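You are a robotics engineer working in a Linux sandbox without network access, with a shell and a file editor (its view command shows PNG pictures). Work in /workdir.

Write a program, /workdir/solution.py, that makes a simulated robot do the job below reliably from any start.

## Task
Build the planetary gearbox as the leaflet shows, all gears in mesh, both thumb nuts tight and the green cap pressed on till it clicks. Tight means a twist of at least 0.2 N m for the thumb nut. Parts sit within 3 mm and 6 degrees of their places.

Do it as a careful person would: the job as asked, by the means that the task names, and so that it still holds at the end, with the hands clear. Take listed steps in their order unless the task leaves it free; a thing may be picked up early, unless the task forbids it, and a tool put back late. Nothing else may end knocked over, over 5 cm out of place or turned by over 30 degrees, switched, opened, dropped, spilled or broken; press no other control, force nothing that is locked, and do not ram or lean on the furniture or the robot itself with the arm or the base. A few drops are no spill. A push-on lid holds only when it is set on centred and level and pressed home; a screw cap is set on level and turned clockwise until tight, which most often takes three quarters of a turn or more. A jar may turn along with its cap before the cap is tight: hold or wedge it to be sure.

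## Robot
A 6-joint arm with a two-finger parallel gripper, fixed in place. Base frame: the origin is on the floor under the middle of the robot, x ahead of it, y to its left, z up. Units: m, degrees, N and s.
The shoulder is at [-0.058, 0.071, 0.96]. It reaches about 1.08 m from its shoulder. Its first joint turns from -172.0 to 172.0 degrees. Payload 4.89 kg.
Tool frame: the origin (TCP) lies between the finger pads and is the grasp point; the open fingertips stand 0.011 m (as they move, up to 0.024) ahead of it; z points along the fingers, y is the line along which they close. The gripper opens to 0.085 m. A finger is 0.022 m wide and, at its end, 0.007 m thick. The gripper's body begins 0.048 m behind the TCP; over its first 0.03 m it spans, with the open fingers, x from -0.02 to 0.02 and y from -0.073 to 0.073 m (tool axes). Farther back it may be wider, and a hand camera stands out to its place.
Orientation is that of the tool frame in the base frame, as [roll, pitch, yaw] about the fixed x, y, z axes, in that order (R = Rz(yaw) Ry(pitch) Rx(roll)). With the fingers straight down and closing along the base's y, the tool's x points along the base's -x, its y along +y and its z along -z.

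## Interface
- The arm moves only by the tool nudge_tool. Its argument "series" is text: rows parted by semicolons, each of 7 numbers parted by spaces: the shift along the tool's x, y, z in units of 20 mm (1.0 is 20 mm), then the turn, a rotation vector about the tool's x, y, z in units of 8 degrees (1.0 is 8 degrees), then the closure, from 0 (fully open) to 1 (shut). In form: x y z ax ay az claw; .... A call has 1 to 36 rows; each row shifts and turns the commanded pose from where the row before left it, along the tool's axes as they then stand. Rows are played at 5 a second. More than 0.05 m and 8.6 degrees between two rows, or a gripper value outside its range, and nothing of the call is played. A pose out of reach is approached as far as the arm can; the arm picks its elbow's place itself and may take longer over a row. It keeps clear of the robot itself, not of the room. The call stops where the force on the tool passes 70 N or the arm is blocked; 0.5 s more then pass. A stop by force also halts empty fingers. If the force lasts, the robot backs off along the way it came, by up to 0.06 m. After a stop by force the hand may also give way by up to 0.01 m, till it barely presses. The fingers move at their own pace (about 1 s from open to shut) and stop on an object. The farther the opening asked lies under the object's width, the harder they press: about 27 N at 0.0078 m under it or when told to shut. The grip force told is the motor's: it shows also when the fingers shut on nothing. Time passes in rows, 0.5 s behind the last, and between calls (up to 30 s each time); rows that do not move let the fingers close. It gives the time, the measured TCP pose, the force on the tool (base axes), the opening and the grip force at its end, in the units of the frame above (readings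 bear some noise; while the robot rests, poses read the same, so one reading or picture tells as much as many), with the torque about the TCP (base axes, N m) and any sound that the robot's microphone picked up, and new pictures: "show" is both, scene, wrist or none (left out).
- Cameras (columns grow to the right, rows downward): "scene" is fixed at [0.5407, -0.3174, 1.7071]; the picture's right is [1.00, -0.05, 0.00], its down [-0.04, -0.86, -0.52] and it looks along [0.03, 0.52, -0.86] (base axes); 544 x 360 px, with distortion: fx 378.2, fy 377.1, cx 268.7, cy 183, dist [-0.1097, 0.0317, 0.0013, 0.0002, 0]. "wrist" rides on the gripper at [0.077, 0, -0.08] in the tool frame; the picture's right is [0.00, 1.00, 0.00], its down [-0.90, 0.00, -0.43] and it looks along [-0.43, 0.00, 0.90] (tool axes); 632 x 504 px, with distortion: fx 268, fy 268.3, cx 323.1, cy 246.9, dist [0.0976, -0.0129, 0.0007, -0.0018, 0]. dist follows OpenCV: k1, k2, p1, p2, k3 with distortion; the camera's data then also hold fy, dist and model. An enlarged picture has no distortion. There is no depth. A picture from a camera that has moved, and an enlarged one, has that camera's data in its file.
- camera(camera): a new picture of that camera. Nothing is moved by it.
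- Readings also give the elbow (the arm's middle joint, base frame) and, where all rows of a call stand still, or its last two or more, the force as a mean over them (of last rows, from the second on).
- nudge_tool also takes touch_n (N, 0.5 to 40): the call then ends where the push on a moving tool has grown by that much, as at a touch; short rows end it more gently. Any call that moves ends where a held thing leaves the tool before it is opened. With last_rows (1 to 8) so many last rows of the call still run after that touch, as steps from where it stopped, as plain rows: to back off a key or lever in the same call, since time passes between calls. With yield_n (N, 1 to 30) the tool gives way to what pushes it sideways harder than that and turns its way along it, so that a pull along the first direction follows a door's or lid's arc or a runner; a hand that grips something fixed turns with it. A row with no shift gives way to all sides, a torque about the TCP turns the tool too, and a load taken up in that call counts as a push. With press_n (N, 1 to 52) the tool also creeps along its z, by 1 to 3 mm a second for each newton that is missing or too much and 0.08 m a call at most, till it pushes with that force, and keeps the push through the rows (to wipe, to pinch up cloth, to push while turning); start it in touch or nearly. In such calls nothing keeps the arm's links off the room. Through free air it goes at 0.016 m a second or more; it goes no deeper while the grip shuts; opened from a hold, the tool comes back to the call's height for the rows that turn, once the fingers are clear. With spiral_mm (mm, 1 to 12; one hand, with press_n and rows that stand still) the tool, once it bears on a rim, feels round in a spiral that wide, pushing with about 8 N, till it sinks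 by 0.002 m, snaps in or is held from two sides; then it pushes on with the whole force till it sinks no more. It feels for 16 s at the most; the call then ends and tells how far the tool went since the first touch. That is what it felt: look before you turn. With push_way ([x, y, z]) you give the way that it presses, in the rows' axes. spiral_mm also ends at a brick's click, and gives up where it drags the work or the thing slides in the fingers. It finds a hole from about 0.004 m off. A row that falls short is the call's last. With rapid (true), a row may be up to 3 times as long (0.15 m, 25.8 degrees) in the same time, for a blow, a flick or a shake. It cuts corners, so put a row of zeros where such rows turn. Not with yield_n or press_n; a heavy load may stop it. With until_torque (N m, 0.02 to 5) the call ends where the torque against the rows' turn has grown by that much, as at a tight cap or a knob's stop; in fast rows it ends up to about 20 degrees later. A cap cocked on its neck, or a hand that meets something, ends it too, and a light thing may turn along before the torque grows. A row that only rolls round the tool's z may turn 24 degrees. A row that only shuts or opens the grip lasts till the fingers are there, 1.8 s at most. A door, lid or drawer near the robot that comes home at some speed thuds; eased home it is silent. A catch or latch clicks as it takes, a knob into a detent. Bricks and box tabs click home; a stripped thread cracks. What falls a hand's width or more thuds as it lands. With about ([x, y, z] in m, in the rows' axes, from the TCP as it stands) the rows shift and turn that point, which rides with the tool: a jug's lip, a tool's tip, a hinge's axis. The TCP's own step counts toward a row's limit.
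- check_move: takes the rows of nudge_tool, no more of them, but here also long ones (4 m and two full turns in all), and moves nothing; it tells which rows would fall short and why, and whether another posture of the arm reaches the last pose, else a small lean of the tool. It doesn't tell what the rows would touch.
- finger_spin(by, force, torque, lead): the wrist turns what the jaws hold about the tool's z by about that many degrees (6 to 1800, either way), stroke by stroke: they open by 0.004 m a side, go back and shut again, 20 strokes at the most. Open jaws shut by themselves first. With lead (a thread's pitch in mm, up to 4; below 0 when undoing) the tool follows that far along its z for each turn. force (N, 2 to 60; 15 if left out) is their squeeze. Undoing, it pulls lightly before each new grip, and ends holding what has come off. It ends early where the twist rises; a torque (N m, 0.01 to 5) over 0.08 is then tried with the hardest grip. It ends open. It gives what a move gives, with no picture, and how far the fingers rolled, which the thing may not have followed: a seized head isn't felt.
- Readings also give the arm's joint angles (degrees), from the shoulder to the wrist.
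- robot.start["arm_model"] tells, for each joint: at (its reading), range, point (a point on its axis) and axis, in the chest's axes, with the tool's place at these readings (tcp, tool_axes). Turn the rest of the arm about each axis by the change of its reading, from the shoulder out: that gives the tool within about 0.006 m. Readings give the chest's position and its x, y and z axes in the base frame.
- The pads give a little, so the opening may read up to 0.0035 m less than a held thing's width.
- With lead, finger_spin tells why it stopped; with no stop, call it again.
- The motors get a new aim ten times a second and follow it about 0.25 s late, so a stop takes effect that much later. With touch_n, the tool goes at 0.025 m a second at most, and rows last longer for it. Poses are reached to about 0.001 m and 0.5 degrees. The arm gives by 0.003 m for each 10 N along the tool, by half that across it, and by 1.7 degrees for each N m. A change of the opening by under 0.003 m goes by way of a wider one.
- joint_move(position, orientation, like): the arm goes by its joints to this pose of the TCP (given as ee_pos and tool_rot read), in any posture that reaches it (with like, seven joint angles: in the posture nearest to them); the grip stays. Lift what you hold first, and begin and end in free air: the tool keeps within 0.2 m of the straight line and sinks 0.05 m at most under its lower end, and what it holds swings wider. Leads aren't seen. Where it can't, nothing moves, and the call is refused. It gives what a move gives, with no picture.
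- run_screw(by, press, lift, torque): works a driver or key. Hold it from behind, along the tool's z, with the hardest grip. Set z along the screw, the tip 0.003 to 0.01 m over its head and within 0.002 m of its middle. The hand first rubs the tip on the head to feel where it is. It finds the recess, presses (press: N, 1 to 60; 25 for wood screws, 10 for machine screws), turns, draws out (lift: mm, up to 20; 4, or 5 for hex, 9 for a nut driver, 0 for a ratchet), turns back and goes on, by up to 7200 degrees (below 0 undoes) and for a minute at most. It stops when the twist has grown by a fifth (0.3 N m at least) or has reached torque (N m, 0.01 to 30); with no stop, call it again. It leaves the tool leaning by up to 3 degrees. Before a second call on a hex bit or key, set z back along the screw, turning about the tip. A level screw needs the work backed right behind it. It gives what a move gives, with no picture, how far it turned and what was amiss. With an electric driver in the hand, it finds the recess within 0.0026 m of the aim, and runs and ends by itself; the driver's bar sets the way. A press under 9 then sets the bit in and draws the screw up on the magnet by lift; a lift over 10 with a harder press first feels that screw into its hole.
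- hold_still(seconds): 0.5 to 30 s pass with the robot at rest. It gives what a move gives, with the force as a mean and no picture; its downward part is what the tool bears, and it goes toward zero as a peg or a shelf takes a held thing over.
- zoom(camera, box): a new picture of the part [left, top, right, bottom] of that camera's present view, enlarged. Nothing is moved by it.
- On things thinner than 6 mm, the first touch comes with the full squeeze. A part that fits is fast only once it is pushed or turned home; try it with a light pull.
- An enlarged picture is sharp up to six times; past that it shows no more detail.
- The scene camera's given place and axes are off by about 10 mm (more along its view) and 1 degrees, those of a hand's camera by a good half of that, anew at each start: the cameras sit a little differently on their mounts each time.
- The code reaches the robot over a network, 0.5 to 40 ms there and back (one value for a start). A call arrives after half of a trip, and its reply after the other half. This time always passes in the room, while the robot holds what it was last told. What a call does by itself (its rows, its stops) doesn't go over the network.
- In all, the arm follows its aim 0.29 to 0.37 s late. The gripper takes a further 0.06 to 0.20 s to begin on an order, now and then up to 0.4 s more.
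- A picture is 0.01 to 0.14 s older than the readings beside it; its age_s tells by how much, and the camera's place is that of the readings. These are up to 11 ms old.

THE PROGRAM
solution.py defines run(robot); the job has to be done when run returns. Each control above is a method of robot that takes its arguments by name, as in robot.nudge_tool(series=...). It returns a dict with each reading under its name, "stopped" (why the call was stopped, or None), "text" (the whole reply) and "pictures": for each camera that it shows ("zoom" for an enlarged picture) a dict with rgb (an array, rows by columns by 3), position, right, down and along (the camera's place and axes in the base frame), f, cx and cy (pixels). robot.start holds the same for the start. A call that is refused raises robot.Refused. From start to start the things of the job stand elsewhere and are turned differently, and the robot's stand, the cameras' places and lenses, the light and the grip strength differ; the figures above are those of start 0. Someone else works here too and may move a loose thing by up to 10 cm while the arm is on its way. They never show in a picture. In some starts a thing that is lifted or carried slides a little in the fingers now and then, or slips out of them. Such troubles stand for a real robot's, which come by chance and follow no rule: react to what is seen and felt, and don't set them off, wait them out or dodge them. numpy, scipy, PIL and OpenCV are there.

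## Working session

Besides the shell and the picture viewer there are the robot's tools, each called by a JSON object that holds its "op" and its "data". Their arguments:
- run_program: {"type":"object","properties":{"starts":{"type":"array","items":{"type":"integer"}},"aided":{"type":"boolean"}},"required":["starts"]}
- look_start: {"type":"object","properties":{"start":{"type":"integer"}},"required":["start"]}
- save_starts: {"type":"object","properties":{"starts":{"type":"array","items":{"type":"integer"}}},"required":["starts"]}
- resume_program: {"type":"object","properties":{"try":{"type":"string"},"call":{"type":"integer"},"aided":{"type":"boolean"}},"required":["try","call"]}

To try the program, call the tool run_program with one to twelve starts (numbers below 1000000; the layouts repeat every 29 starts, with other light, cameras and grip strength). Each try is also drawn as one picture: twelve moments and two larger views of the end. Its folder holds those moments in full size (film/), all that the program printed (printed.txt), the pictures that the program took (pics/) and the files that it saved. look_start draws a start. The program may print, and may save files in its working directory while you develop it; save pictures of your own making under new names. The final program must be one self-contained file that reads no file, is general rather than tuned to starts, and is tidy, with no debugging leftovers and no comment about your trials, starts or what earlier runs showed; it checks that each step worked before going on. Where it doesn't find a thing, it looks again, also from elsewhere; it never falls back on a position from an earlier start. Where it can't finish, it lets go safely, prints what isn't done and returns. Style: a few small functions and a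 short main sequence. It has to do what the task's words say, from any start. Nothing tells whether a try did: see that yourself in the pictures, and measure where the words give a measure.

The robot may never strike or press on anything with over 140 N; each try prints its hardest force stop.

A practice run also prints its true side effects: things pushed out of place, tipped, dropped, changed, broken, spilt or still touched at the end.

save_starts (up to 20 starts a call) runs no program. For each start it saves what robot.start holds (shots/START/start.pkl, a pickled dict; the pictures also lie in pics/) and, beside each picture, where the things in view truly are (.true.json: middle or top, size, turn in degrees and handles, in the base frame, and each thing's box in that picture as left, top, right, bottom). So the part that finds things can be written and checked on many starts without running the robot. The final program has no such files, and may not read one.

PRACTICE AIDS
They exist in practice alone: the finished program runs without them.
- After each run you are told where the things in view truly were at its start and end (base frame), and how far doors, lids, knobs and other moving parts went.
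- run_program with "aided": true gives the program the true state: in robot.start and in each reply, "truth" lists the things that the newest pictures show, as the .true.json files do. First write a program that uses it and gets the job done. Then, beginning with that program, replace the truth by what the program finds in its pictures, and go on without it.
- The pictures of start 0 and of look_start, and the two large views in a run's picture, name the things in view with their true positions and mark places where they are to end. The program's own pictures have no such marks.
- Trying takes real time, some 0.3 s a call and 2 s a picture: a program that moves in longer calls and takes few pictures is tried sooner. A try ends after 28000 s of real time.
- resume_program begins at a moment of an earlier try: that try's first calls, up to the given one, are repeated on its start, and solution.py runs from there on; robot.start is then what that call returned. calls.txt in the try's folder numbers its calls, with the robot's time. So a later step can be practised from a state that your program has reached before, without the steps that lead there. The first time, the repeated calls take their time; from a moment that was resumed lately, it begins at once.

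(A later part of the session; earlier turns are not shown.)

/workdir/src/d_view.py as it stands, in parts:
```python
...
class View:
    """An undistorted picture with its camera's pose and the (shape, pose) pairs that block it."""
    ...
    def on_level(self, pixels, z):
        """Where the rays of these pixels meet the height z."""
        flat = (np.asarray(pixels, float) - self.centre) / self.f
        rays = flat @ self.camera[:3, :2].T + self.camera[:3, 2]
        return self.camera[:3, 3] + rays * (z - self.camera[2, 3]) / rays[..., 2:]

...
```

```bash
cd /workdir && ls -la . src x runs && wc -l src/*.py && cat src/a_geom.py src/b_shape.py src/c_parts.py
```

```text
.:
total 64
drwxr-xr-x  9 agent agent  4096 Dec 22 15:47 .
drwxr-xr-x 22 root  root   4096 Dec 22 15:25 ..
-rw-r--r--  1 agent agent   490 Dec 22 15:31 mont.py
drwxr-xr-x  2 agent agent  4096 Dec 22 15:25 pics
drwxr-xr-x 14 agent agent  4096 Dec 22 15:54 runs
drwxr-xr-x 22 agent agent  4096 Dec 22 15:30 shots
-rw-r--r--  1 agent agent 22915 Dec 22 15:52 solution.py
drwxr-xr-x  2 agent agent  4096 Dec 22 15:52 src
drwxr-xr-x  3 agent agent  4096 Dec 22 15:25 start0
drwxr-xr-x  2 agent agent  4096 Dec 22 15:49 v
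drwxr-xr-x  2 agent agent  4096 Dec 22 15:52 x

runs:
total 56
drwxr-xr-x 14 agent agent 4096 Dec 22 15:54 .
drwxr-xr-x  9 agent agent 4096 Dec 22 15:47 ..
drwxr-xr-x  4 agent agent 4096 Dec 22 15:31 002_start0
drwxr-xr-x  4 agent agent 4096 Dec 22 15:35 003_start0
drwxr-xr-x  4 agent agent 4096 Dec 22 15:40 004_start0
drwxr-xr-x  4 agent agent 4096 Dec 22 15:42 005_start0
drwxr-xr-x  4 agent agent 4096 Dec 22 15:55 006_start0
drwxr-xr-x  4 agent agent 4096 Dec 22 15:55 006_start1
drwxr-xr-x  4 agent agent 4096 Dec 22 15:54 006_start12
drwxr-xr-x  4 agent agent 4096 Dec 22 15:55 006_start14
drwxr-xr-x  4 agent agent 4096 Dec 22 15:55 006_start4
drwxr-xr-x  4 agent agent 4096 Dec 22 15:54 006_start5
drwxr-xr-x  4 agent agent 4096 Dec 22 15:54 006_start7
drwxr-xr-x  4 agent agent 4096 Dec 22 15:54 006_start8

src:
total 40
drwxr-xr-x 2 agent agent 4096 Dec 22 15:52 .
drwxr-xr-x 9 agent agent 4096 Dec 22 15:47 ..
-rw-r--r-- 1 agent agent 1620 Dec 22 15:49 a_geom.py
-rw-r--r-- 1 agent agent 4556 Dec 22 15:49 b_shape.py
-rw-r--r-- 1 agent agent 1920 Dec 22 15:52 c_parts.py
-rw-r--r-- 1 agent agent 7703 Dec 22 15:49 d_view.py
-rw-r--r-- 1 agent agent 5850 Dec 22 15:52 e_arm.py

x:
total 48
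drwxr-xr-x 2 agent agent 4096 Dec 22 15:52 .
drwxr-xr-x 9 agent agent 4096 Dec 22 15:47 ..
-rw-r--r-- 1 agent agent  184 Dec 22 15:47 cal0.npy
-rw-r--r-- 1 agent agent 1966 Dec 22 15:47 cal0.py
-rw-r--r-- 1 agent agent 4603 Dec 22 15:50 dims.py
-rw-r--r-- 1 agent agent  927 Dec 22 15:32 e1.py
-rw-r--r-- 1 agent agent 2686 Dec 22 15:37 e2.py
-rw-r--r-- 1 agent agent 1309 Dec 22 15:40 e3.py
-rw-r--r-- 1 agent agent 1266 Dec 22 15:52 e4.py
-rw-r--r-- 1 agent agent 2863 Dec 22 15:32 lib0.py
-rw-r--r-- 1 agent agent 1537 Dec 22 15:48 rect.py
   69 src/a_geom.py
   88 src/b_shape.py
   32 src/c_parts.py
  147 src/d_view.py
  132 src/e_arm.py
  468 total
"""Builds the two-stage planetary gearbox in the order of its leaflet.

Lengths are in millimetres and angles in degrees; a pose is a 4 x 4 matrix.
Every part is located by fitting the edges of its shape to hand-camera pictures.
"""
import cv2
import numpy as np
from scipy.optimize import least_squares
from scipy.spatial.transform import Rotation


# ---------------------------------------------------------------- poses

def pose(x=0.0, y=0.0, z=0.0, yaw=0.0):
    return screw([x, y, z, 0, 0, yaw])


def screw(six):
    """The pose with this shift and this rotation vector."""
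    T = np.eye(4)
    T[:3, :3] = cv2.Rodrigues(np.radians(np.asarray(six[3:], float)))[0]
    T[:3, 3] = six[:3]
    return T


def unscrew(T):
    return np.r_[T[:3, 3], Rotation.from_matrix(T[:3, :3]).as_rotvec(degrees=True)]


def inv(T):
    return np.linalg.inv(T)


def apply(T, points):
    return np.asarray(points, float) @ T[:3, :3].T + T[:3, 3]


def nudged(T, six):
    """T shifted along the base axes and turned about its own origin."""
    step = screw(six)
    step[:3, 3] += T[:3, 3] - step[:3, :3] @ T[:3, 3]
    return step @ T


def at_height(T, z):
    return pose(z=z - T[2, 3]) @ T


def yaw_of(T):
    return np.degrees(np.arctan2(T[1, 0], T[0, 0]))


def tilt_of(T):
    return np.degrees(np.arccos(np.clip(T[2, 2], -1, 1)))


def wrap(angle, period=360.0):
    return (angle + period / 2) % period - period / 2


def apart(A, B):
    """Level distance between two poses."""
    return np.hypot(*(A[:2, 3] - B[:2, 3]))


def unit(v):
    return v / np.maximum(np.linalg.norm(v, axis=-1, keepdims=True), 1e-9)


# ---------------------------------------------------------------- shapes

def disc(radius, x=0.0, y=0.0, sides=36, phase=0.0):
    angles = np.radians(phase + np.arange(sides) * 360 / sides)
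    return np.c_[x + radius * np.cos(angles), y + radius * np.sin(angles)]


def bar(*stations):
    """Outline that is symmetric about the x axis, from (x, half width) pairs."""
    side = np.array(stations, float)
    return np.r_[side * [1, -1], side[::-1]]


def around(count, outline, low, high, phase=0.0):
    """Copies of a prism, spread evenly about the z axis."""
    return [(outline @ pose(yaw=phase + k * 360 / count)[:2, :2].T, low, high) for k in range(count)]


class Shape:
    """A union of upright prisms (outline, low, high), less holes that go right through."""

    def __init__(self, prisms, holes=(), period=360.0, spacing=0.7):
        self.period = period
        self.corners = np.vstack([np.c_[o, np.full(len(o), z)] for o, *ends in prisms for z in ends])
        self.radius = np.hypot(*self.corners[:, :2].T).max()
        self.height = self.corners[:, 2].max()
        self.middle = np.array([0, 0, self.height / 2])
        self._rasterise(prisms, holes)
        walls = list(prisms)
        for hole in holes:
            beside = self._cell(hole[0] + 0.5 * unit(hole[0] - hole.mean(0)))
            walls.append((hole[::-1], self.low[beside], self.high[beside]))
        edges = np.concatenate([self._edge_samples(*wall, spacing) for wall in walls])
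        point, _, one, other = edges.transpose(1, 0, 2)
        buried = self.holds(point + 0.4 * one - 0.2 * other) | self.holds(point + 0.4 * other - 0.2 * one)
        self.edges = edges[~buried & self.holds(point - 0.2 * (one + other))]

    def _cell(self, points):
        index = np.clip(np.rint((points[..., :2] + self.radius + 1) * 10), 0, len(self.low) - 1).astype(int)
        return index[..., 1], index[..., 0]

    def _rasterise(self, prisms, holes):
        size = int(20 * (self.radius + 1)) + 1
        self.low = np.full((size, size), np.inf, np.float32)
        self.high = -self.low
        for outline, low, high in list(prisms) + [(hole, None, None) for hole in holes]:
            corners = np.rint((outline + self.radius + 1) * 160).astype(np.int32)
            inside = cv2.fillPoly(np.zeros((size, size), np.uint8), [corners], 1, shift=4) > 0
            self.low[inside] = np.inf if low is None else np.minimum(self.low[inside], low)
            self.high[inside] = -np.inf if low is None else np.maximum(self.high[inside], high)

    @staticmethod
    def _edge_samples(outline, low, high, spacing):
        """Rows of (point, direction, normal of one face, normal of the other face)."""
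        up = np.array([0.0, 0.0, 1.0])
        corners = np.c_[outline, np.zeros(len(outline))]
        sides = np.roll(corners, -1, 0) - corners
        normals = unit(np.cross(sides, up))
        rows = []
        for corner, side, normal, before in zip(corners, sides, normals, np.roll(normals, 1, 0)):
            count = max(1, round(np.linalg.norm(side) / spacing))
            for share in (np.arange(count) + 0.5) / count:
                rows.append([corner + share * side + high * up, unit(side), normal, up])
                rows.append([corner + share * side + low * up, unit(side), normal, -up])
            if np.cross(before, normal)[2] > 0:
                rows += [[corner + z * up, up, normal, before] for z in np.arange(low + spacing / 2, high, spacing)]
        return np.array(rows)

    def holds(self, points):
        cell = self._cell(points)
        return (points[..., 2] > self.low[cell]) & (points[..., 2] < self.high[cell])

    def hides(self, points, eye):
        """Which of the points this shape hides from the eye, all in its own frame."""
        rays = unit(eye - points)
        reach = np.hypot(self.radius, self.height / 2)
        nearest = ((self.middle - points) * rays).sum(1)
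        steps = np.maximum(nearest - reach, 0.3)[:, None] + 2 * reach * np.linspace(0, 1, 48) ** 1.5
        return self.holds(points[:, None] + steps[..., None] * rays[:, None]).any(1)

    def seen_edges(self, eye):
        """Edge samples that show from the eye: outlines, and rims whose two faces both show."""
        point, way, one, other = self.edges.transpose(1, 0, 2)
        first, second = (((eye - point) * normal).sum(1) > 0 for normal in (one, other))
        edges = self.edges[(first != second) | (first & second & (way[:, 2] == 0))]
        return edges[~self.hides(edges[:, 0] + 0.2 * (edges[:, 2] + edges[:, 3]), eye)]


def gear_prisms():
    tooth = bar((11.5, 1.9), (14, 1.95), (15.5, 1.55), (17.2, 0.45))
    return [(disc(12), 0, 11.2)] + around(12, tooth, 1.9, 9.7)


def hexagon(across_flats):
    return disc(across_flats / np.sqrt(3), sides=6, phase=30)


SHAPES = {
    "base": Shape([(bar((-87.8, 57.8), (87.8, 57.8)), 9, 10), (disc(11.8), 10, 14), (disc(7.4), 14, 20.3),
                   (disc(4), 20.3, 88.8), (disc(1.8), 90.4, 91)]
                  + around(2, disc(3, 70), 10, 68) + around(2, disc(1.8, 70), 69, 69.6), [], 180, 2),
    "carrier": Shape([(disc(14.7, sides=12), 0, 8)] + around(3, bar((10, 9), (30, 9)), 0, 8, 90)
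                     + around(3, disc(8.9, 30), 0, 8, 90) + around(3, disc(4, 30), 8, 25.6, 90)
                     + around(3, disc(2.3, 30, sides=18), 27.7, 28.3, 90), [hexagon(16.6)], 120, 1),
    "short spacer": Shape([(disc(9, sides=72), 0, 11)], [disc(3.3)], 0),
    "long spacer": Shape([(disc(9, sides=72), 0, 18)], [disc(3.3)], 0),
    "ring": Shape([(disc(55, sides=72), 0, 11)] + around(2, bar((50, 7.45), (70, 7.45)), 0, 11)
                  + around(2, disc(10, 70, sides=60), 0, 11),
                  [disc(47.6, sides=36, phase=5), disc(3.25, 70), disc(3.25, -70)], 180, 2),
    "planet": Shape(gear_prisms() + [(disc(8.5, sides=72), 11.2, 20.3)], [disc(4.25)], 30),
    "sun": Shape(gear_prisms() + [(disc(11.5), 11.2, 21.2), (hexagon(16), 21.2, 28.8)], [disc(4.25)], 60),
    "nut": Shape([(disc(8), 0, 4.2), (disc(12.6, sides=12), 4.2, 14)], [disc(3.5)], 30),
    "crank": Shape([(disc(14.1), 0, 8), (bar((-28, 9), (-9, 9)), 0, 8), (disc(9, -28), 0, 8),
                    (bar((9, 7), (37.5, 7)), 0, 8), (disc(7, 37.5), 0, 8), (disc(5.8, 37.5), 8, 29)],
                   [hexagon(16.6)], 360, 1),
    "cap": Shape([(disc(11, sides=72), 0, 12)], [], 0),
}
FINGER = Shape([(bar((-12, 4.5), (12, 4.5)), 0, 60), (bar((-15, 12), (15, 12)) + [0, 12], 18, 75)], spacing=20)
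```

```bash
cd /workdir && cat src/d_view.py src/e_arm.py x/e4.py mont.py
```

```text
# ---------------------------------------------------------------- fitting shapes to pictures

class View:
    """An undistorted picture with its camera's pose and the (shape, pose) pairs that block it."""

    def __init__(self, picture, camera, blockers=()):
        self.rgb = np.ascontiguousarray(picture["rgb"])
        self.f, self.centre = picture["f"], np.array([picture["cx"], picture["cy"]])
        self.size = np.array(self.rgb.shape[1::-1])
        self.camera, self.blockers = camera, list(blockers)
        smooth = cv2.GaussianBlur(20 * np.sqrt(self.rgb.astype(np.float32) + 10), (0, 0), 1.0)
        self.slopes = [cv2.Sobel(smooth, -1, dx, 1 - dx) / 8 for dx in (1, 0)]

    def project(self, points, camera=None):
        local = apply(inv(self.camera if camera is None else camera), points)
        return local[..., :2] / local[..., 2:] * self.f + self.centre

    def on_level(self, pixels, z):
        """Where the rays of these pixels meet the height z."""
        flat = (np.asarray(pixels, float) - self.centre) / self.f
        rays = flat @ self.camera[:3, :2].T + self.camera[:3, 2]
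        return self.camera[:3, 3] + rays * (z - self.camera[2, 3]) / rays[..., 2:]

    def scale(self, T):
        """Pixels to the millimetre at this pose."""
        return self.f / apply(inv(self.camera), T[:3, 3])[2]

    def outline(self, shape, T):
        """The shape's visible edge points, with their pixels and outward normals in the picture."""
        eye = self.camera[:3, 3]
        edges = shape.seen_edges(apply(inv(T), eye))
        for other, where in self.blockers:
            edges = edges[~other.hides(apply(inv(where) @ T, edges[:, 0]), apply(inv(where), eye))]
        point, way, one, other = edges.transpose(1, 0, 2)
        pixels, ahead, outside = (self.project(apply(T, point + 0.1 * d)) for d in (0, way, one + other))
        normals = unit(ahead - pixels)[:, ::-1] * [1, -1]
        normals *= np.sign(((outside - pixels) * normals).sum(1))[:, None]
        keep = ((pixels > 3) & (pixels < self.size - 4)).all(1)
        keep &= np.linalg.norm(ahead - pixels, axis=1) > 0.03 * self.scale(T)
        return point[keep], pixels[keep], normals[keep]

    def find_edges(self, pixels, normals, reach):
        """How far along each normal the likeliest edge lies, and how clear it is (0 to 1)."""
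        steps = np.arange(-reach - 1, reach + 1.01, 0.5)
        where = (pixels[:, None] + steps[:, None] * normals[:, None]).astype(np.float32)
        dx, dy = (cv2.remap(slope, where, None, cv2.INTER_CUBIC) for slope in self.slopes)
        nx, ny = normals.T[:, :, None, None]
        slope = np.linalg.norm(dx * nx + dy * ny, axis=2)
        clean = np.maximum(slope - 1.5 * np.linalg.norm(dy * nx - dx * ny, axis=2), 0)[:, 1:-1]
        left, here, right = slope[:, :-2], slope[:, 1:-1], slope[:, 2:]
        clean *= (here >= left) & (here > right)
        best = np.arange(len(pixels)), (np.sqrt(clean) * np.exp(-(steps[1:-1] / reach) ** 2)).argmax(1)
        bend = np.maximum(2 * here[best] - left[best] - right[best], 1e-6)
        offsets = steps[1:-1][best[1]] + np.clip(0.25 * (right[best] - left[best]) / bend, -0.25, 0.25)
        return offsets, clean[best] ** 2 / (clean[best] ** 2 + 1.5 ** 2)

    def match(self, shape, T, reach):
        """Edge points of the shape, the pixels where they are seen, normals and weights."""
        points, pixels, normals = self.outline(shape, T)
        if not len(points):
            return points, pixels, normals, np.zeros(0)
        offsets, weights = self.find_edges(pixels, normals, reach)
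        return points, pixels + offsets[:, None] * normals, normals, weights

    def misfit(self, match, T, camera=None):
        points, pixels, normals, _ = match
        return ((self.project(apply(T, points), camera) - pixels) * normals).sum(1)

    def support(self, shape, T):
        """The share of the shape's edges that the picture bears out."""
        slack = max(1.0, 0.2 * self.scale(T))
        match = self.match(shape, T, 2 * slack)
        if len(match[0]) < 20:
            return 0.0
        return np.mean(match[3] * np.exp(-0.5 * (self.misfit(match, T) / slack) ** 2))


FLAT, UPRIGHT, FREE = (50, 50, 0, 0, 0, 50), (50, 50, 50, 0, 0, 50), (50,) * 6


def refine(views, shape, T, freedom=UPRIGHT, reach=1.5):
    """Draws the shape onto the nearby edges; freedom is the expected error of each coordinate."""
    spread = np.array(freedom, float)
    axes = np.flatnonzero(spread)
    moved = np.zeros(len(axes))
    for share in (1, 1, 0.6, 0.35, 0.2, 0):
        rows, errors = [np.diag(3 / spread[axes])], [3 * moved / spread[axes]]
        if not shape.period:
            rows.append(30 * np.r_[0, 0, 0, T[:3, 2]][None, axes])
            errors.append([0.0])
        for view in views:
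            pixels = np.clip(share * reach * view.scale(T), 2.5, 40)
            match = view.match(shape, T, pixels)
            error = view.misfit(match, T)
            weight = np.sqrt(match[3] / (1 + (3 * error / pixels) ** 2))
            slopes = [view.misfit(match, nudged(T, 0.01 * np.eye(6)[k])) - error for k in axes]
            rows.append(100 * np.array(slopes).T * weight[:, None])
            errors.append(error * weight)
        step = np.zeros(6)
        step[axes] = np.linalg.lstsq(np.vstack(rows), -np.concatenate(errors), rcond=None)[0]
        moved += step[axes]
        T = nudged(T, step)
    return T, np.mean([view.support(shape, T) for view in views])


def edge_field(view, shrink):
    """Edge directions of the shrunk picture as doubled angles, so that clutter cancels."""
    small = cv2.resize(20 * np.sqrt(view.rgb.astype(np.float32) + 10), None, fx=shrink, fy=shrink,
                       interpolation=cv2.INTER_AREA)
    dx, dy = (cv2.Scharr(small, -1, k, 1 - k) / 32 for k in (1, 0))
    field = np.dstack([(dx * dx - dy * dy).sum(2), (2 * dx * dy).sum(2)])
    size = np.sqrt(np.linalg.norm(field, axis=2, keepdims=True))
    return cv2.GaussianBlur(field / (size * (size + 12) + 1e-6), (0, 0), 0.7)


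def search(view, shape, guesses, within, freedom=UPRIGHT):
    """The best fit of the shape that is turned like one of the guesses and lies near it."""
    grain = max(shape.radius / 45, 0.4)
    shrink = min(1.0, 1 / (grain * view.scale(guesses[0])))
    field = edge_field(view, shrink)
    span = int(within * view.scale(guesses[0]) * shrink) + 1
    found = []
    for T in guesses:
        _, pixels, normals = view.outline(shape, T)
        if len(pixels) < 20:
            continue
        cells = np.rint((pixels + 0.5) * shrink - 0.5).astype(int)
        corner, size = cells.min(0), np.ptp(cells, axis=0) + 1
        stencil = np.zeros((size[1], size[0], 2), np.float32)
        nx, ny = normals.T
        np.add.at(stencil, tuple((cells - corner).T[::-1]), np.c_[nx * nx - ny * ny, 2 * nx * ny])
        window = cv2.warpAffine(field, np.c_[np.eye(2), span - corner], tuple(int(s) for s in size + 2 * span))
        _, score, _, place = cv2.minMaxLoc(cv2.matchTemplate(window, stencil, cv2.TM_CCORR))
        middle = apply(T, shape.middle)
        seen = view.on_level(view.project(middle) + (np.array(place) - span) / shrink, middle[2])
        found.append((score / len(pixels), pose(*(seen - middle)) @ T))
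    found.sort(key=lambda item: -item[0])
    fits = [refine([view], shape, T, freedom, 3 * grain) for _, T in found[:3]]
    return max(fits, key=lambda fit: fit[1], default=(guesses[0], 0.0))


def turns(shape, T):
    """The pose T at every distinct turn of the shape about the vertical."""
    step = min(5.0, 200 / shape.radius)
    return [nudged(T, [0, 0, 0, 0, 0, yaw]) for yaw in np.arange(0, shape.period or 1, step)]


# ---------------------------------------------------------------- the arm
# The hand's frame has its origin between the shut fingertips, z up the fingers, x towards the camera.

HAND_IN_TOOL = screw([0, 0, 24, 180, 0, 0])
FULL_OPENING = 85.0
ARM_ORIGIN, ARM_LENGTH, ARM_OFFSET = np.array([60.0, 0.0, 960.0]), 837.0, 134.0
HAND_LENGTH, WRIST_LENGTH = 266.0, 100.0


class Trouble(Exception):
    """A step did not work out."""


def posture(hand):
    """How far the arm is stretched (1 is straight) and how far its last joint is rolled."""
    wrist = apply(hand, [0, 0, HAND_LENGTH]) - ARM_ORIGIN
    swing = np.arctan2(wrist[1], wrist[0]) - np.arcsin(min(1, ARM_OFFSET / np.hypot(*wrist[:2])))
    side = np.array([-np.sin(swing), np.cos(swing), 0])
    out = unit(np.cross(side, hand[:3, 2]))
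    stretch = np.linalg.norm(wrist - ARM_OFFSET * side - WRIST_LENGTH * out) / ARM_LENGTH
    return stretch, np.degrees(np.arctan2(out @ hand[:3, 1], -out @ hand[:3, 0]))


def reachable(hand):
    stretch, roll = posture(hand)
    return stretch < 0.99 and abs(roll) < 160


def picture_pose(picture):
    T = pose(*1000 * np.asarray(picture["position"]))
    T[:3, :3] = Rotation.from_matrix(np.c_[picture["right"], picture["down"], picture["along"]]).as_matrix()
    return T


def between(start, goal, step):
    """Poses along the straight way, rolling the wrist the way that its joint allows."""
    roll = posture(goal)[1] - posture(start)[1]
    turn = unscrew(inv(start) @ goal @ pose(yaw=-roll))[3:]
    shift = goal[:3, 3] - start[:3, 3]

    def at(share):
        return pose(*share * shift) @ start @ screw([0, 0, 0, *share * turn]) @ pose(yaw=share * roll)

    angle = 100 * np.linalg.norm(unscrew(inv(start) @ at(0.01))[3:])
    count = int(np.ceil(max(np.linalg.norm(shift) / step, angle / 8, 1)))
    return [at((k + 1) / count) for k in range(count)]


class Arm:
    """Moves the hand in the base frame and takes pictures with its camera."""

    def __init__(self, robot):
        self.robot, self.opening = robot, FULL_OPENING
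        self.note(robot.start)
        self.aim = self.hand
        self.lens = robot.start["pictures"]["wrist"]
        self.mount = inv(self.hand) @ picture_pose(self.lens)

    def note(self, reply):
        tool = pose(*1000 * np.array(reply["ee_pos"]))
        tool[:3, :3] = Rotation.from_euler("xyz", reply["tool_rot"], degrees=True).as_matrix()
        self.reply, self.hand, self.width = reply, tool @ HAND_IN_TOOL, 1000 * reply["width"]
        if reply["stopped"]:
            self.aim = self.hand
        return reply["stopped"]

    def play(self, path, **options):
        """Follows the poses, one row each; returns why it was stopped, if it was."""
        for first in range(0, len(path), 36):
            rows = []
            for hand in path[first:first + 36]:
                step = unscrew(HAND_IN_TOOL @ inv(self.aim) @ hand @ inv(HAND_IN_TOOL))
                rows.append(" ".join(f"{v:.5f}" for v in (*step[:3] / 20, *step[3:] / 8,
                                                          1 - self.opening / FULL_OPENING)))
                self.aim = hand
            if self.note(self.robot.nudge_tool(series=";".join(rows), **options)):
                break
        return self.reply["stopped"]

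    def move(self, *goals, step=35.0, rest=0, **options):
        path = [self.aim]
        for goal in goals:
            path += between(path[-1], goal, step)
        return self.play(path[1:] + path[-1:] * rest, **options)

    def travel(self, goal, height):
        """Up to the height, across and down to the goal."""
        height = max(height, self.aim[2, 3], goal[2, 3])
        stopped = self.move(at_height(self.aim, height), at_height(goal, height), goal, rest=2)
        if stopped:
            raise Trouble(f"the arm was stopped: {stopped}")

    def settle(self, goal):
        """Goes to a pose close by, as exactly as the arm can."""
        tool = goal @ inv(HAND_IN_TOOL)
        angles = Rotation.from_matrix(tool[:3, :3]).as_euler("xyz", degrees=True)
        self.aim = goal
        self.note(self.robot.joint_move(position=(tool[:3, 3] / 1000).tolist(), orientation=angles.tolist(),
                                        like=self.reply["joint angles"]))

    def set_fingers(self, opening):
        self.opening = opening
        self.play([self.aim] * 2)

    def fingers(self):
        return [(FINGER, self.hand @ pose(yaw=yaw) @ pose(0, self.width / 2 + 3.5, -1)) for yaw in (0, 180)]

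    def look(self, points, margin, blockers=()):
        """An enlarged picture that takes in the points and a margin round them."""
        lens = self.lens
        size = np.array(lens["rgb"].shape[1::-1])
        spread = np.reshape(points, (-1, 1, 3)) + np.c_[disc(margin, sides=8), np.zeros(8)]
        local = apply(inv(self.hand @ self.mount), spread.reshape(-1, 3))
        flat = np.clip(local[:, :2] / np.maximum(local[:, 2:], 1), -1.2, 1.2)
        pixels = flat * (1 + lens["dist"][0] * (flat ** 2).sum(1, keepdims=True)) * lens["f"] + [lens["cx"], lens["cy"]]
        half = np.clip((np.ptp(pixels, axis=0) / size).max(), 1 / 6, 1) * size / 2
        middle = np.clip((pixels.min(0) + pixels.max(0)) / 2, half, size - half)
        reply = self.robot.zoom(camera="wrist", box=[int(round(v)) for v in (*middle - half, *middle + half)])
        return View(reply["pictures"]["zoom"], self.hand @ self.mount, [*blockers, *self.fingers()])


def facing(point, distance, ahead=0.0):
    """A hand pose that has the point this far under its fingertips, leaning out if it has to."""
    upright = pose(*point)
    upright = upright @ pose(yaw=-posture(upright)[1])
    for lean in range(0, 60, 3):
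        hand = upright @ screw([0, 0, 0, 0, lean, 0]) @ pose(-ahead, 0, distance)
        if posture(hand)[0] < 0.96:
            break
    return hand


import pickle,time
def run(robot):
    arm=Arm(robot); sc=robot.start['pictures']['scene']
    v=View(sc,picture_pose(sc))
    hsv=cv2.cvtColor(v.rgb,cv2.COLOR_RGB2HSV)
    m=cv2.inRange(hsv,(4,150,60),(16,255,255))
    n,_,st,cen=cv2.connectedComponentsWithStats(m)
    P=v.on_level(cen[1:][st[1:,4]>=6],750)
    c=v.on_level(v.centre,750)
    print('centre',c,np.median(P,0),len(P))
    F=pose(*c,np.degrees(np.arctan2(c[1],c[0])))
    log=[]
    for k,(a,b) in enumerate([(-270,370),(0,370),(270,370),(270,0),(270,-370),(0,-370),(-270,-370),(-270,0),(0,0)]):
        p=apply(F,[a+20,b,0]); H=at_height(facing(p,350),1100)
        try: arm.travel(H,1100)
        except Trouble as e: print(e)
        w=arm.look(p,190)
        print(k,p.round(),posture(H),arm.reply['joint angles'],unscrew(inv(H)@arm.hand).round(1),w.f)
        log.append(dict(pic=dict(rgb=w.rgb,f=w.f,cx=w.centre[0],cy=w.centre[1]),camera=w.camera,p=p))
    pickle.dump(log,open('log.pkl','wb'))
    arm.opening=14
    for yaw in (0,90):
        H=pose(c[0]-60,c[1]-60,930,yaw_of(v.camera)+180-yaw)
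        if not reachable(H): continue
        arm.travel(H,930); u=v.project(apply(H,[0,0,90]))
        robot.zoom(camera='scene',box=[int(u[0]-90),max(0,int(u[1]-60)),int(u[0]+90),int(u[1]+60)])
import sys,cv2,numpy as np
out=sys.argv[1]; cols=int(sys.argv[2]); sc=float(sys.argv[3]); fs=sys.argv[4:]
ims=[cv2.imread(f) for f in fs]
ims=[cv2.resize(i,None,fx=sc,fy=sc,interpolation=cv2.INTER_CUBIC if sc>1 else cv2.INTER_AREA) for i in ims]
h=max(i.shape[0] for i in ims); w=max(i.shape[1] for i in ims)
rows=(len(ims)+cols-1)//cols
M=np.zeros((rows*h,cols*w,3),np.uint8)
for k,i in enumerate(ims):
    r,c=divmod(k,cols); M[r*h:r*h+i.shape[0],c*w:c*w+i.shape[1]]=i
cv2.imwrite(out,M)
```

```bash
cd /workdir && ls runs/006_start*/pics | head -80; ls pics start0/pics v; cat runs/006_start5/calls.txt | head -40
```

```text
runs/006_start0/pics:
000_scene.json
000_scene.png
000_wrist.json
000_wrist.png
002_zoom.json
002_zoom.png
005_zoom.json
005_zoom.png
007_zoom.json
007_zoom.png
010_zoom.json
010_zoom.png
012_zoom.json
012_zoom.png
015_zoom.json
015_zoom.png
017_zoom.json
017_zoom.png
020_zoom.json
020_zoom.png
022_zoom.json
022_zoom.png
025_zoom.json
025_zoom.png
027_zoom.json
027_zoom.png

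runs/006_start1/pics:
000_scene.json
000_scene.png
000_wrist.json
000_wrist.png
003_zoom.json
003_zoom.png
005_zoom.json
005_zoom.png
008_zoom.json
008_zoom.png
010_zoom.json
010_zoom.png
013_zoom.json
013_zoom.png
015_zoom.json
015_zoom.png
018_zoom.json
018_zoom.png
020_zoom.json
020_zoom.png
023_zoom.json
023_zoom.png
026_zoom.json
026_zoom.png

runs/006_start12/pics:
000_scene.json
000_scene.png
000_wrist.json
000_wrist.png
003_zoom.json
003_zoom.png
005_zoom.json
005_zoom.png
008_zoom.json
008_zoom.png
010_zoom.json
010_zoom.png
013_zoom.json
013_zoom.png
015_zoom.json
015_zoom.png
018_zoom.json
018_zoom.png
020_zoom.json
020_zoom.png
023_zoom.json
023_zoom.png
026_zoom.json
026_zoom.png

pics:

start0/pics:
000_scene.json
000_scene.png
000_wrist.json
000_wrist.png

v:
a.png
b.png
c.png
d_base0.png
d_base1.png
d_base10.png
d_base2.png
d_base3.png
d_base4.png
d_base5.png
d_base6.png
d_base7.png
d_base8.png
d_base9.png
d_cap0.png
d_cap1.png
d_cap2.png
d_carrier0.png
d_carrier1.png
d_carrier2.png
d_crank0.png
d_crank1.png
d_crank2.png
d_nut0.png
d_nut1.png
d_nut2.png
d_planet0.png
d_planet1.png
d_planet2.png
d_ring0.png
d_ring1.png
d_ring2.png
d_sun0.png
d_sun1.png
d_sun2.png
e00.png
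e01.png
e02.png
e03.png
e04.png
e05.png
e06.png
e07.png
e08.png
e09.png
e10.png
e11.png
e12.png
e13.png
e14.png
e15.png
e16.png
e17.png
e18.png
e19.png
e20.png
e21.png
e22.png
e23.png
e24.png
e25.png
e26.png
o1.txt
s00_scene.png
s00_wrist.png
s01_scene.png
s01_wrist.png
s02_scene.png
s02_wrist.png
s03_scene.png
s03_wrist.png
s04_scene.png
s04_wrist.png
s05_scene.png
s05_wrist.png
s06_scene.png
s06_wrist.png
s07_scene.png
s07_wrist.png
s08_scene.png
s08_wrist.png
s09_scene.png
s09_wrist.png
s10_scene.png
s10_wrist.png
s11_scene.png
s11_wrist.png
s12_scene.png
s12_wrist.png
s13_scene.png
s13_wrist.png
s14_scene.png
s14_wrist.png
s15_scene.png
s15_wrist.png
s16_scene.png
s16_wrist.png
s17_scene.png
s17_wrist.png
s18_scene.png
s18_wrist.png
s19_scene.png
s19_wrist.png
t20.png
t21.png
t24.png
1 6.0 s nudge_tool
2 6.1 s zoom
3 9.1 s nudge_tool
4 9.2 s zoom
5 11.6 s nudge_tool
6 11.7 s zoom
7 15.1 s nudge_tool
8 15.1 s zoom
9 18.6 s nudge_tool
10 18.6 s zoom
11 21.2 s nudge_tool
12 21.3 s zoom
13 24.3 s nudge_tool
14 24.4 s zoom
15 28.0 s nudge_tool
16 28.0 s zoom
17 31.1 s nudge_tool
18 31.1 s zoom
19 37.2 s nudge_tool
20 37.2 s zoom
```

View /workdir/start0/pics/000_scene.png

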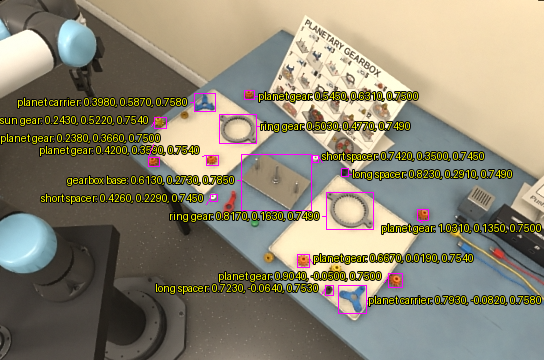

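```bash
cd /workdir && python3 mont.py v/a.png 3 0.9 $(ls runs/006_start0/pics/*_zoom.png | head -9) && python3 mont.py v/b.png 3 0.9 $(for s in 0 4 7 8 14; do ls runs/006_start$s/pics/*_zoom.png | tail -n +10; done) && ls -la v/a.png v/b.png
```

```text
-rw-r--r-- 1 agent agent 2604436 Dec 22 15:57 v/a.png
-rw-r--r-- 1 agent agent 2361166 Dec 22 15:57 v/b.png
```

View /workdir/v/a.png

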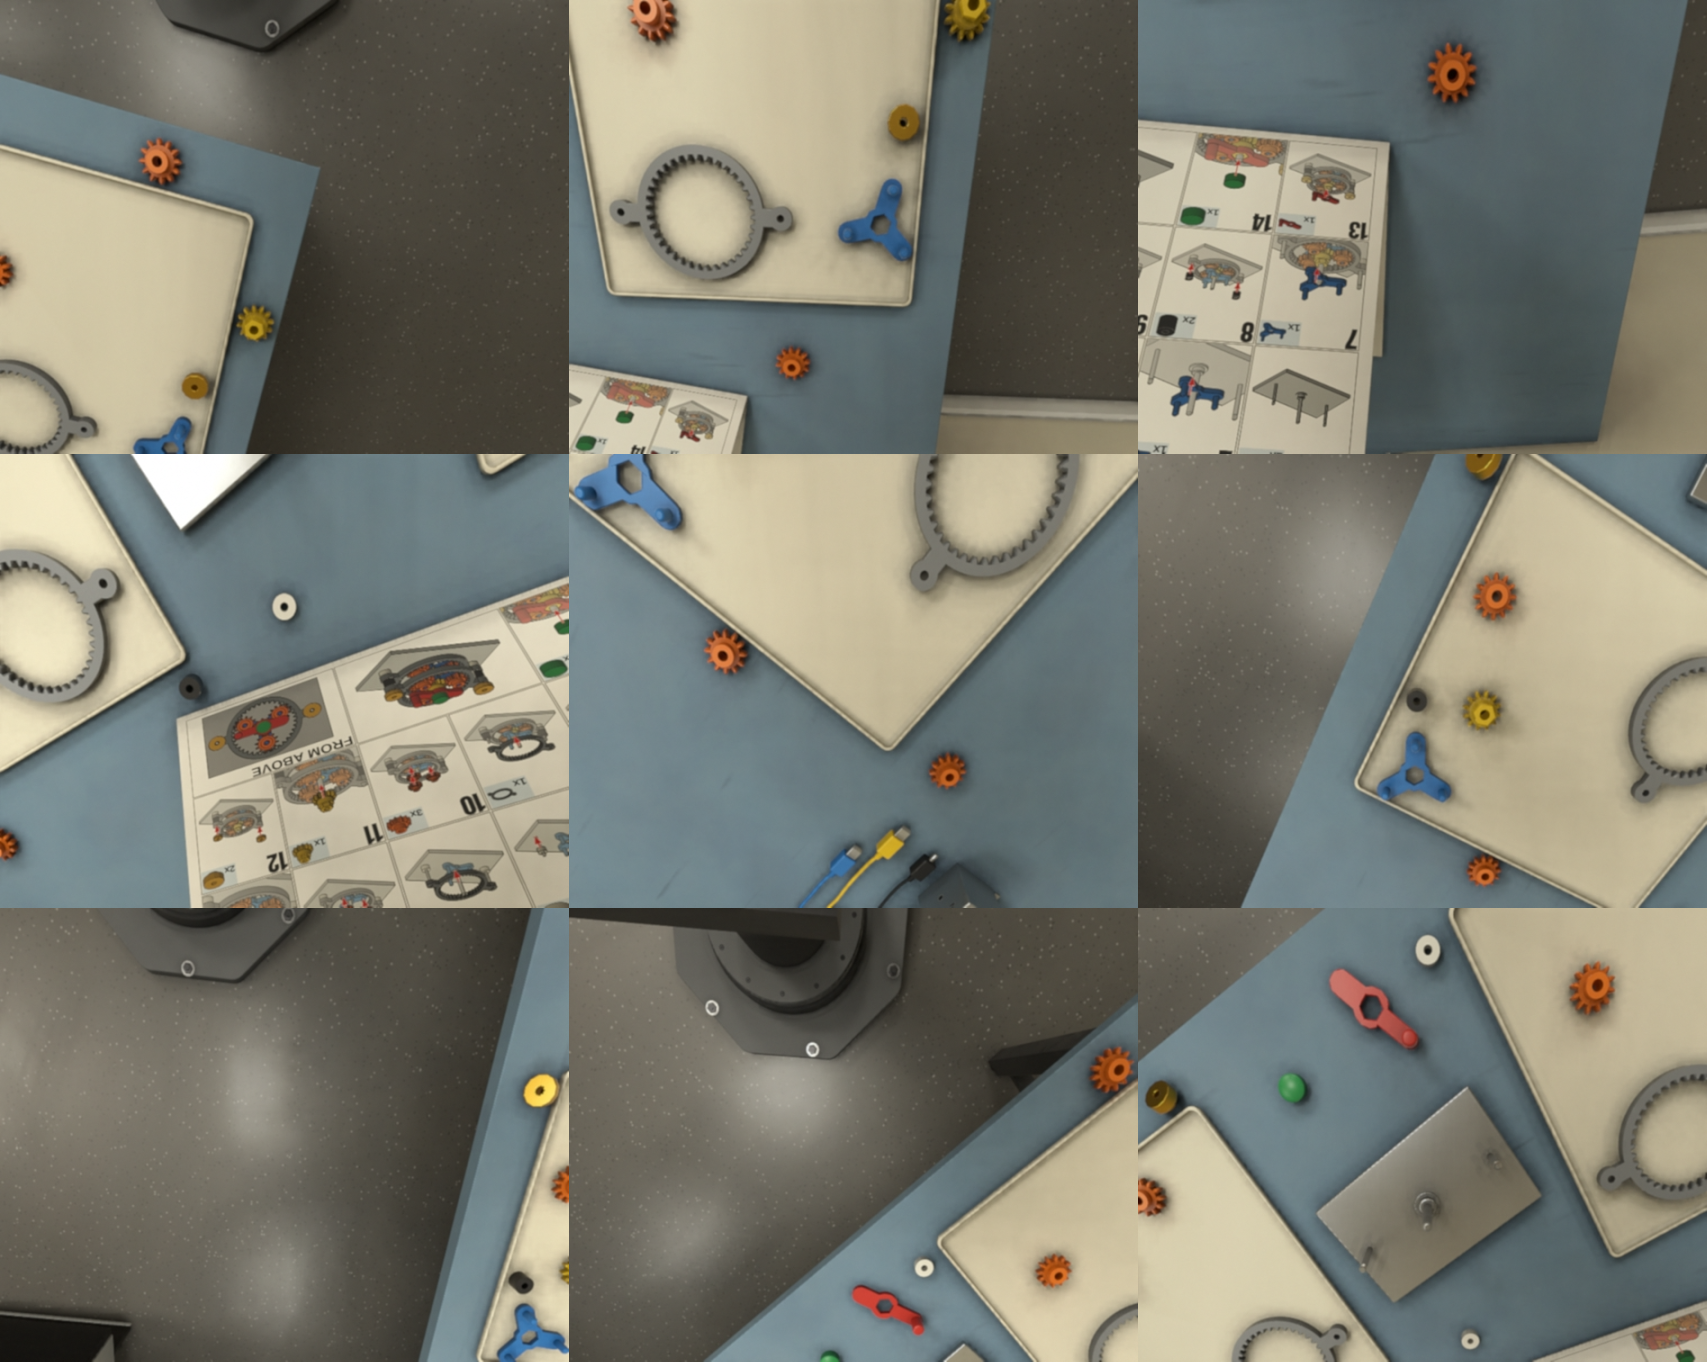

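View /workdir/v/b.png

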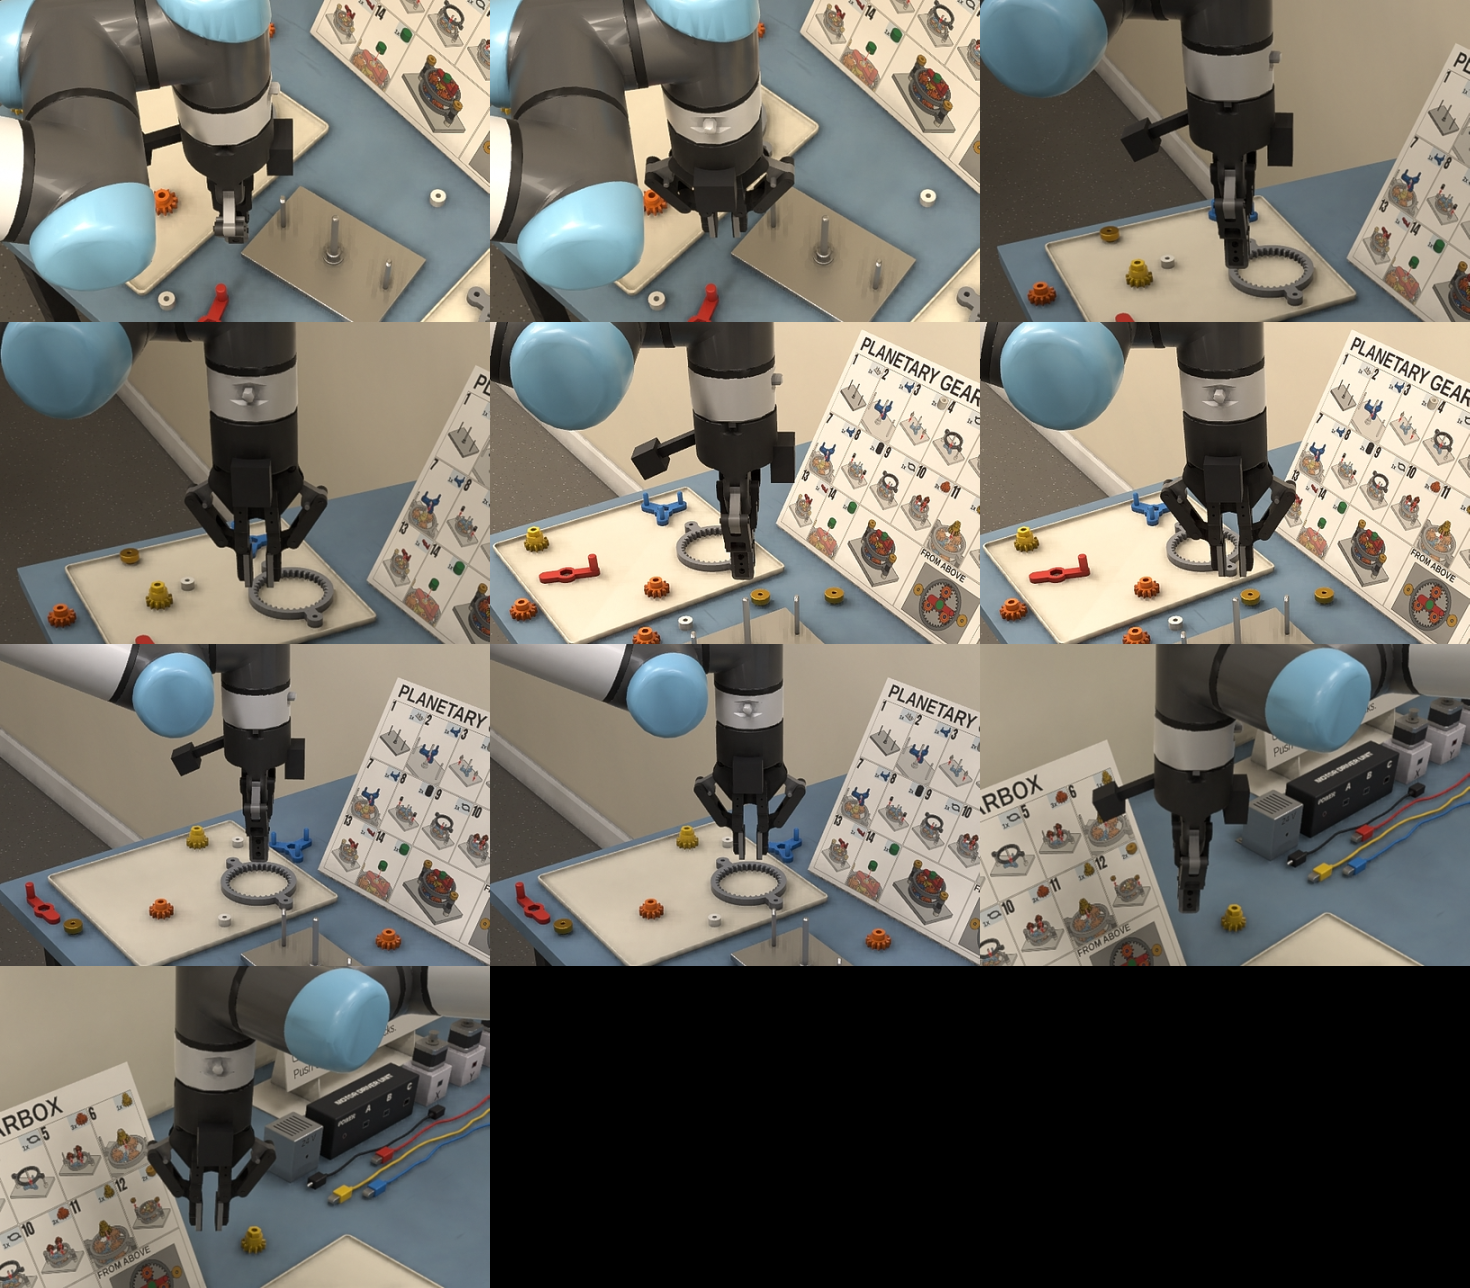

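```bash
cd /workdir && cat > x/det0.py <<'EOF'
import glob,pickle,sys,time
for f in sorted(glob.glob('src/[a-e]_*.py')): exec(open(f).read())
def plan(view,z):
    corners=view.on_level(view.size*[[0,0],[1,0],[1,1],[0,1]],z)[:,:2]
    mid=view.on_level(view.size/2,z)[:2]
    origin=mid-280
    H=cv2.getPerspectiveTransform((view.size*[[0,0],[1,0],[1,1],[0,1]]).astype('f4'),(corners-origin).astype('f4'))
    return cv2.warpPerspective(view.rgb,H,(560,560),flags=cv2.INTER_CUBIC),origin
if __name__=='__main__':
  ims=[]
  for s in (0,1,4,5,7,8,12,14):
    L=pickle.load(open(f'runs/006_start{s}/log.pkl','rb'))
    c=L[-1]['p'][:2]
    M=np.zeros((1400,1400,3),np.uint8); D=np.full((1400,1400),1e9)
    for t in L:
        v=View(t['pic'],t['camera'])
        q=(v.size*[[0,0],[1,0],[1,1],[0,1]]).astype('f4')
        H=cv2.getPerspectiveTransform(q,(v.on_level(q,750)[:,:2]-c+700).astype('f4'))
        im=cv2.warpPerspective(v.rgb,H,(1400,1400)); m=cv2.warpPerspective(np.ones(v.rgb.shape[:2],np.uint8),H,(1400,1400),flags=0)
        m=cv2.erode(m,np.ones((3,3)))
        y,x=np.mgrid[:1400,:1400]; e=v.camera[:2,3]-c+700; d=np.hypot(x-e[0],y-e[1]); k=(m>0)&(d<D); M[k]=im[k]; D[k]=d[k]
    cv2.imwrite(f'v/m{s}.png',M[::-1,:,::-1])
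EOF
python3 x/det0.py && python3 mont.py v/a.png 3 0.45 v/m{1,4,5,7,8,14}.png
```

```text
(no output)
```

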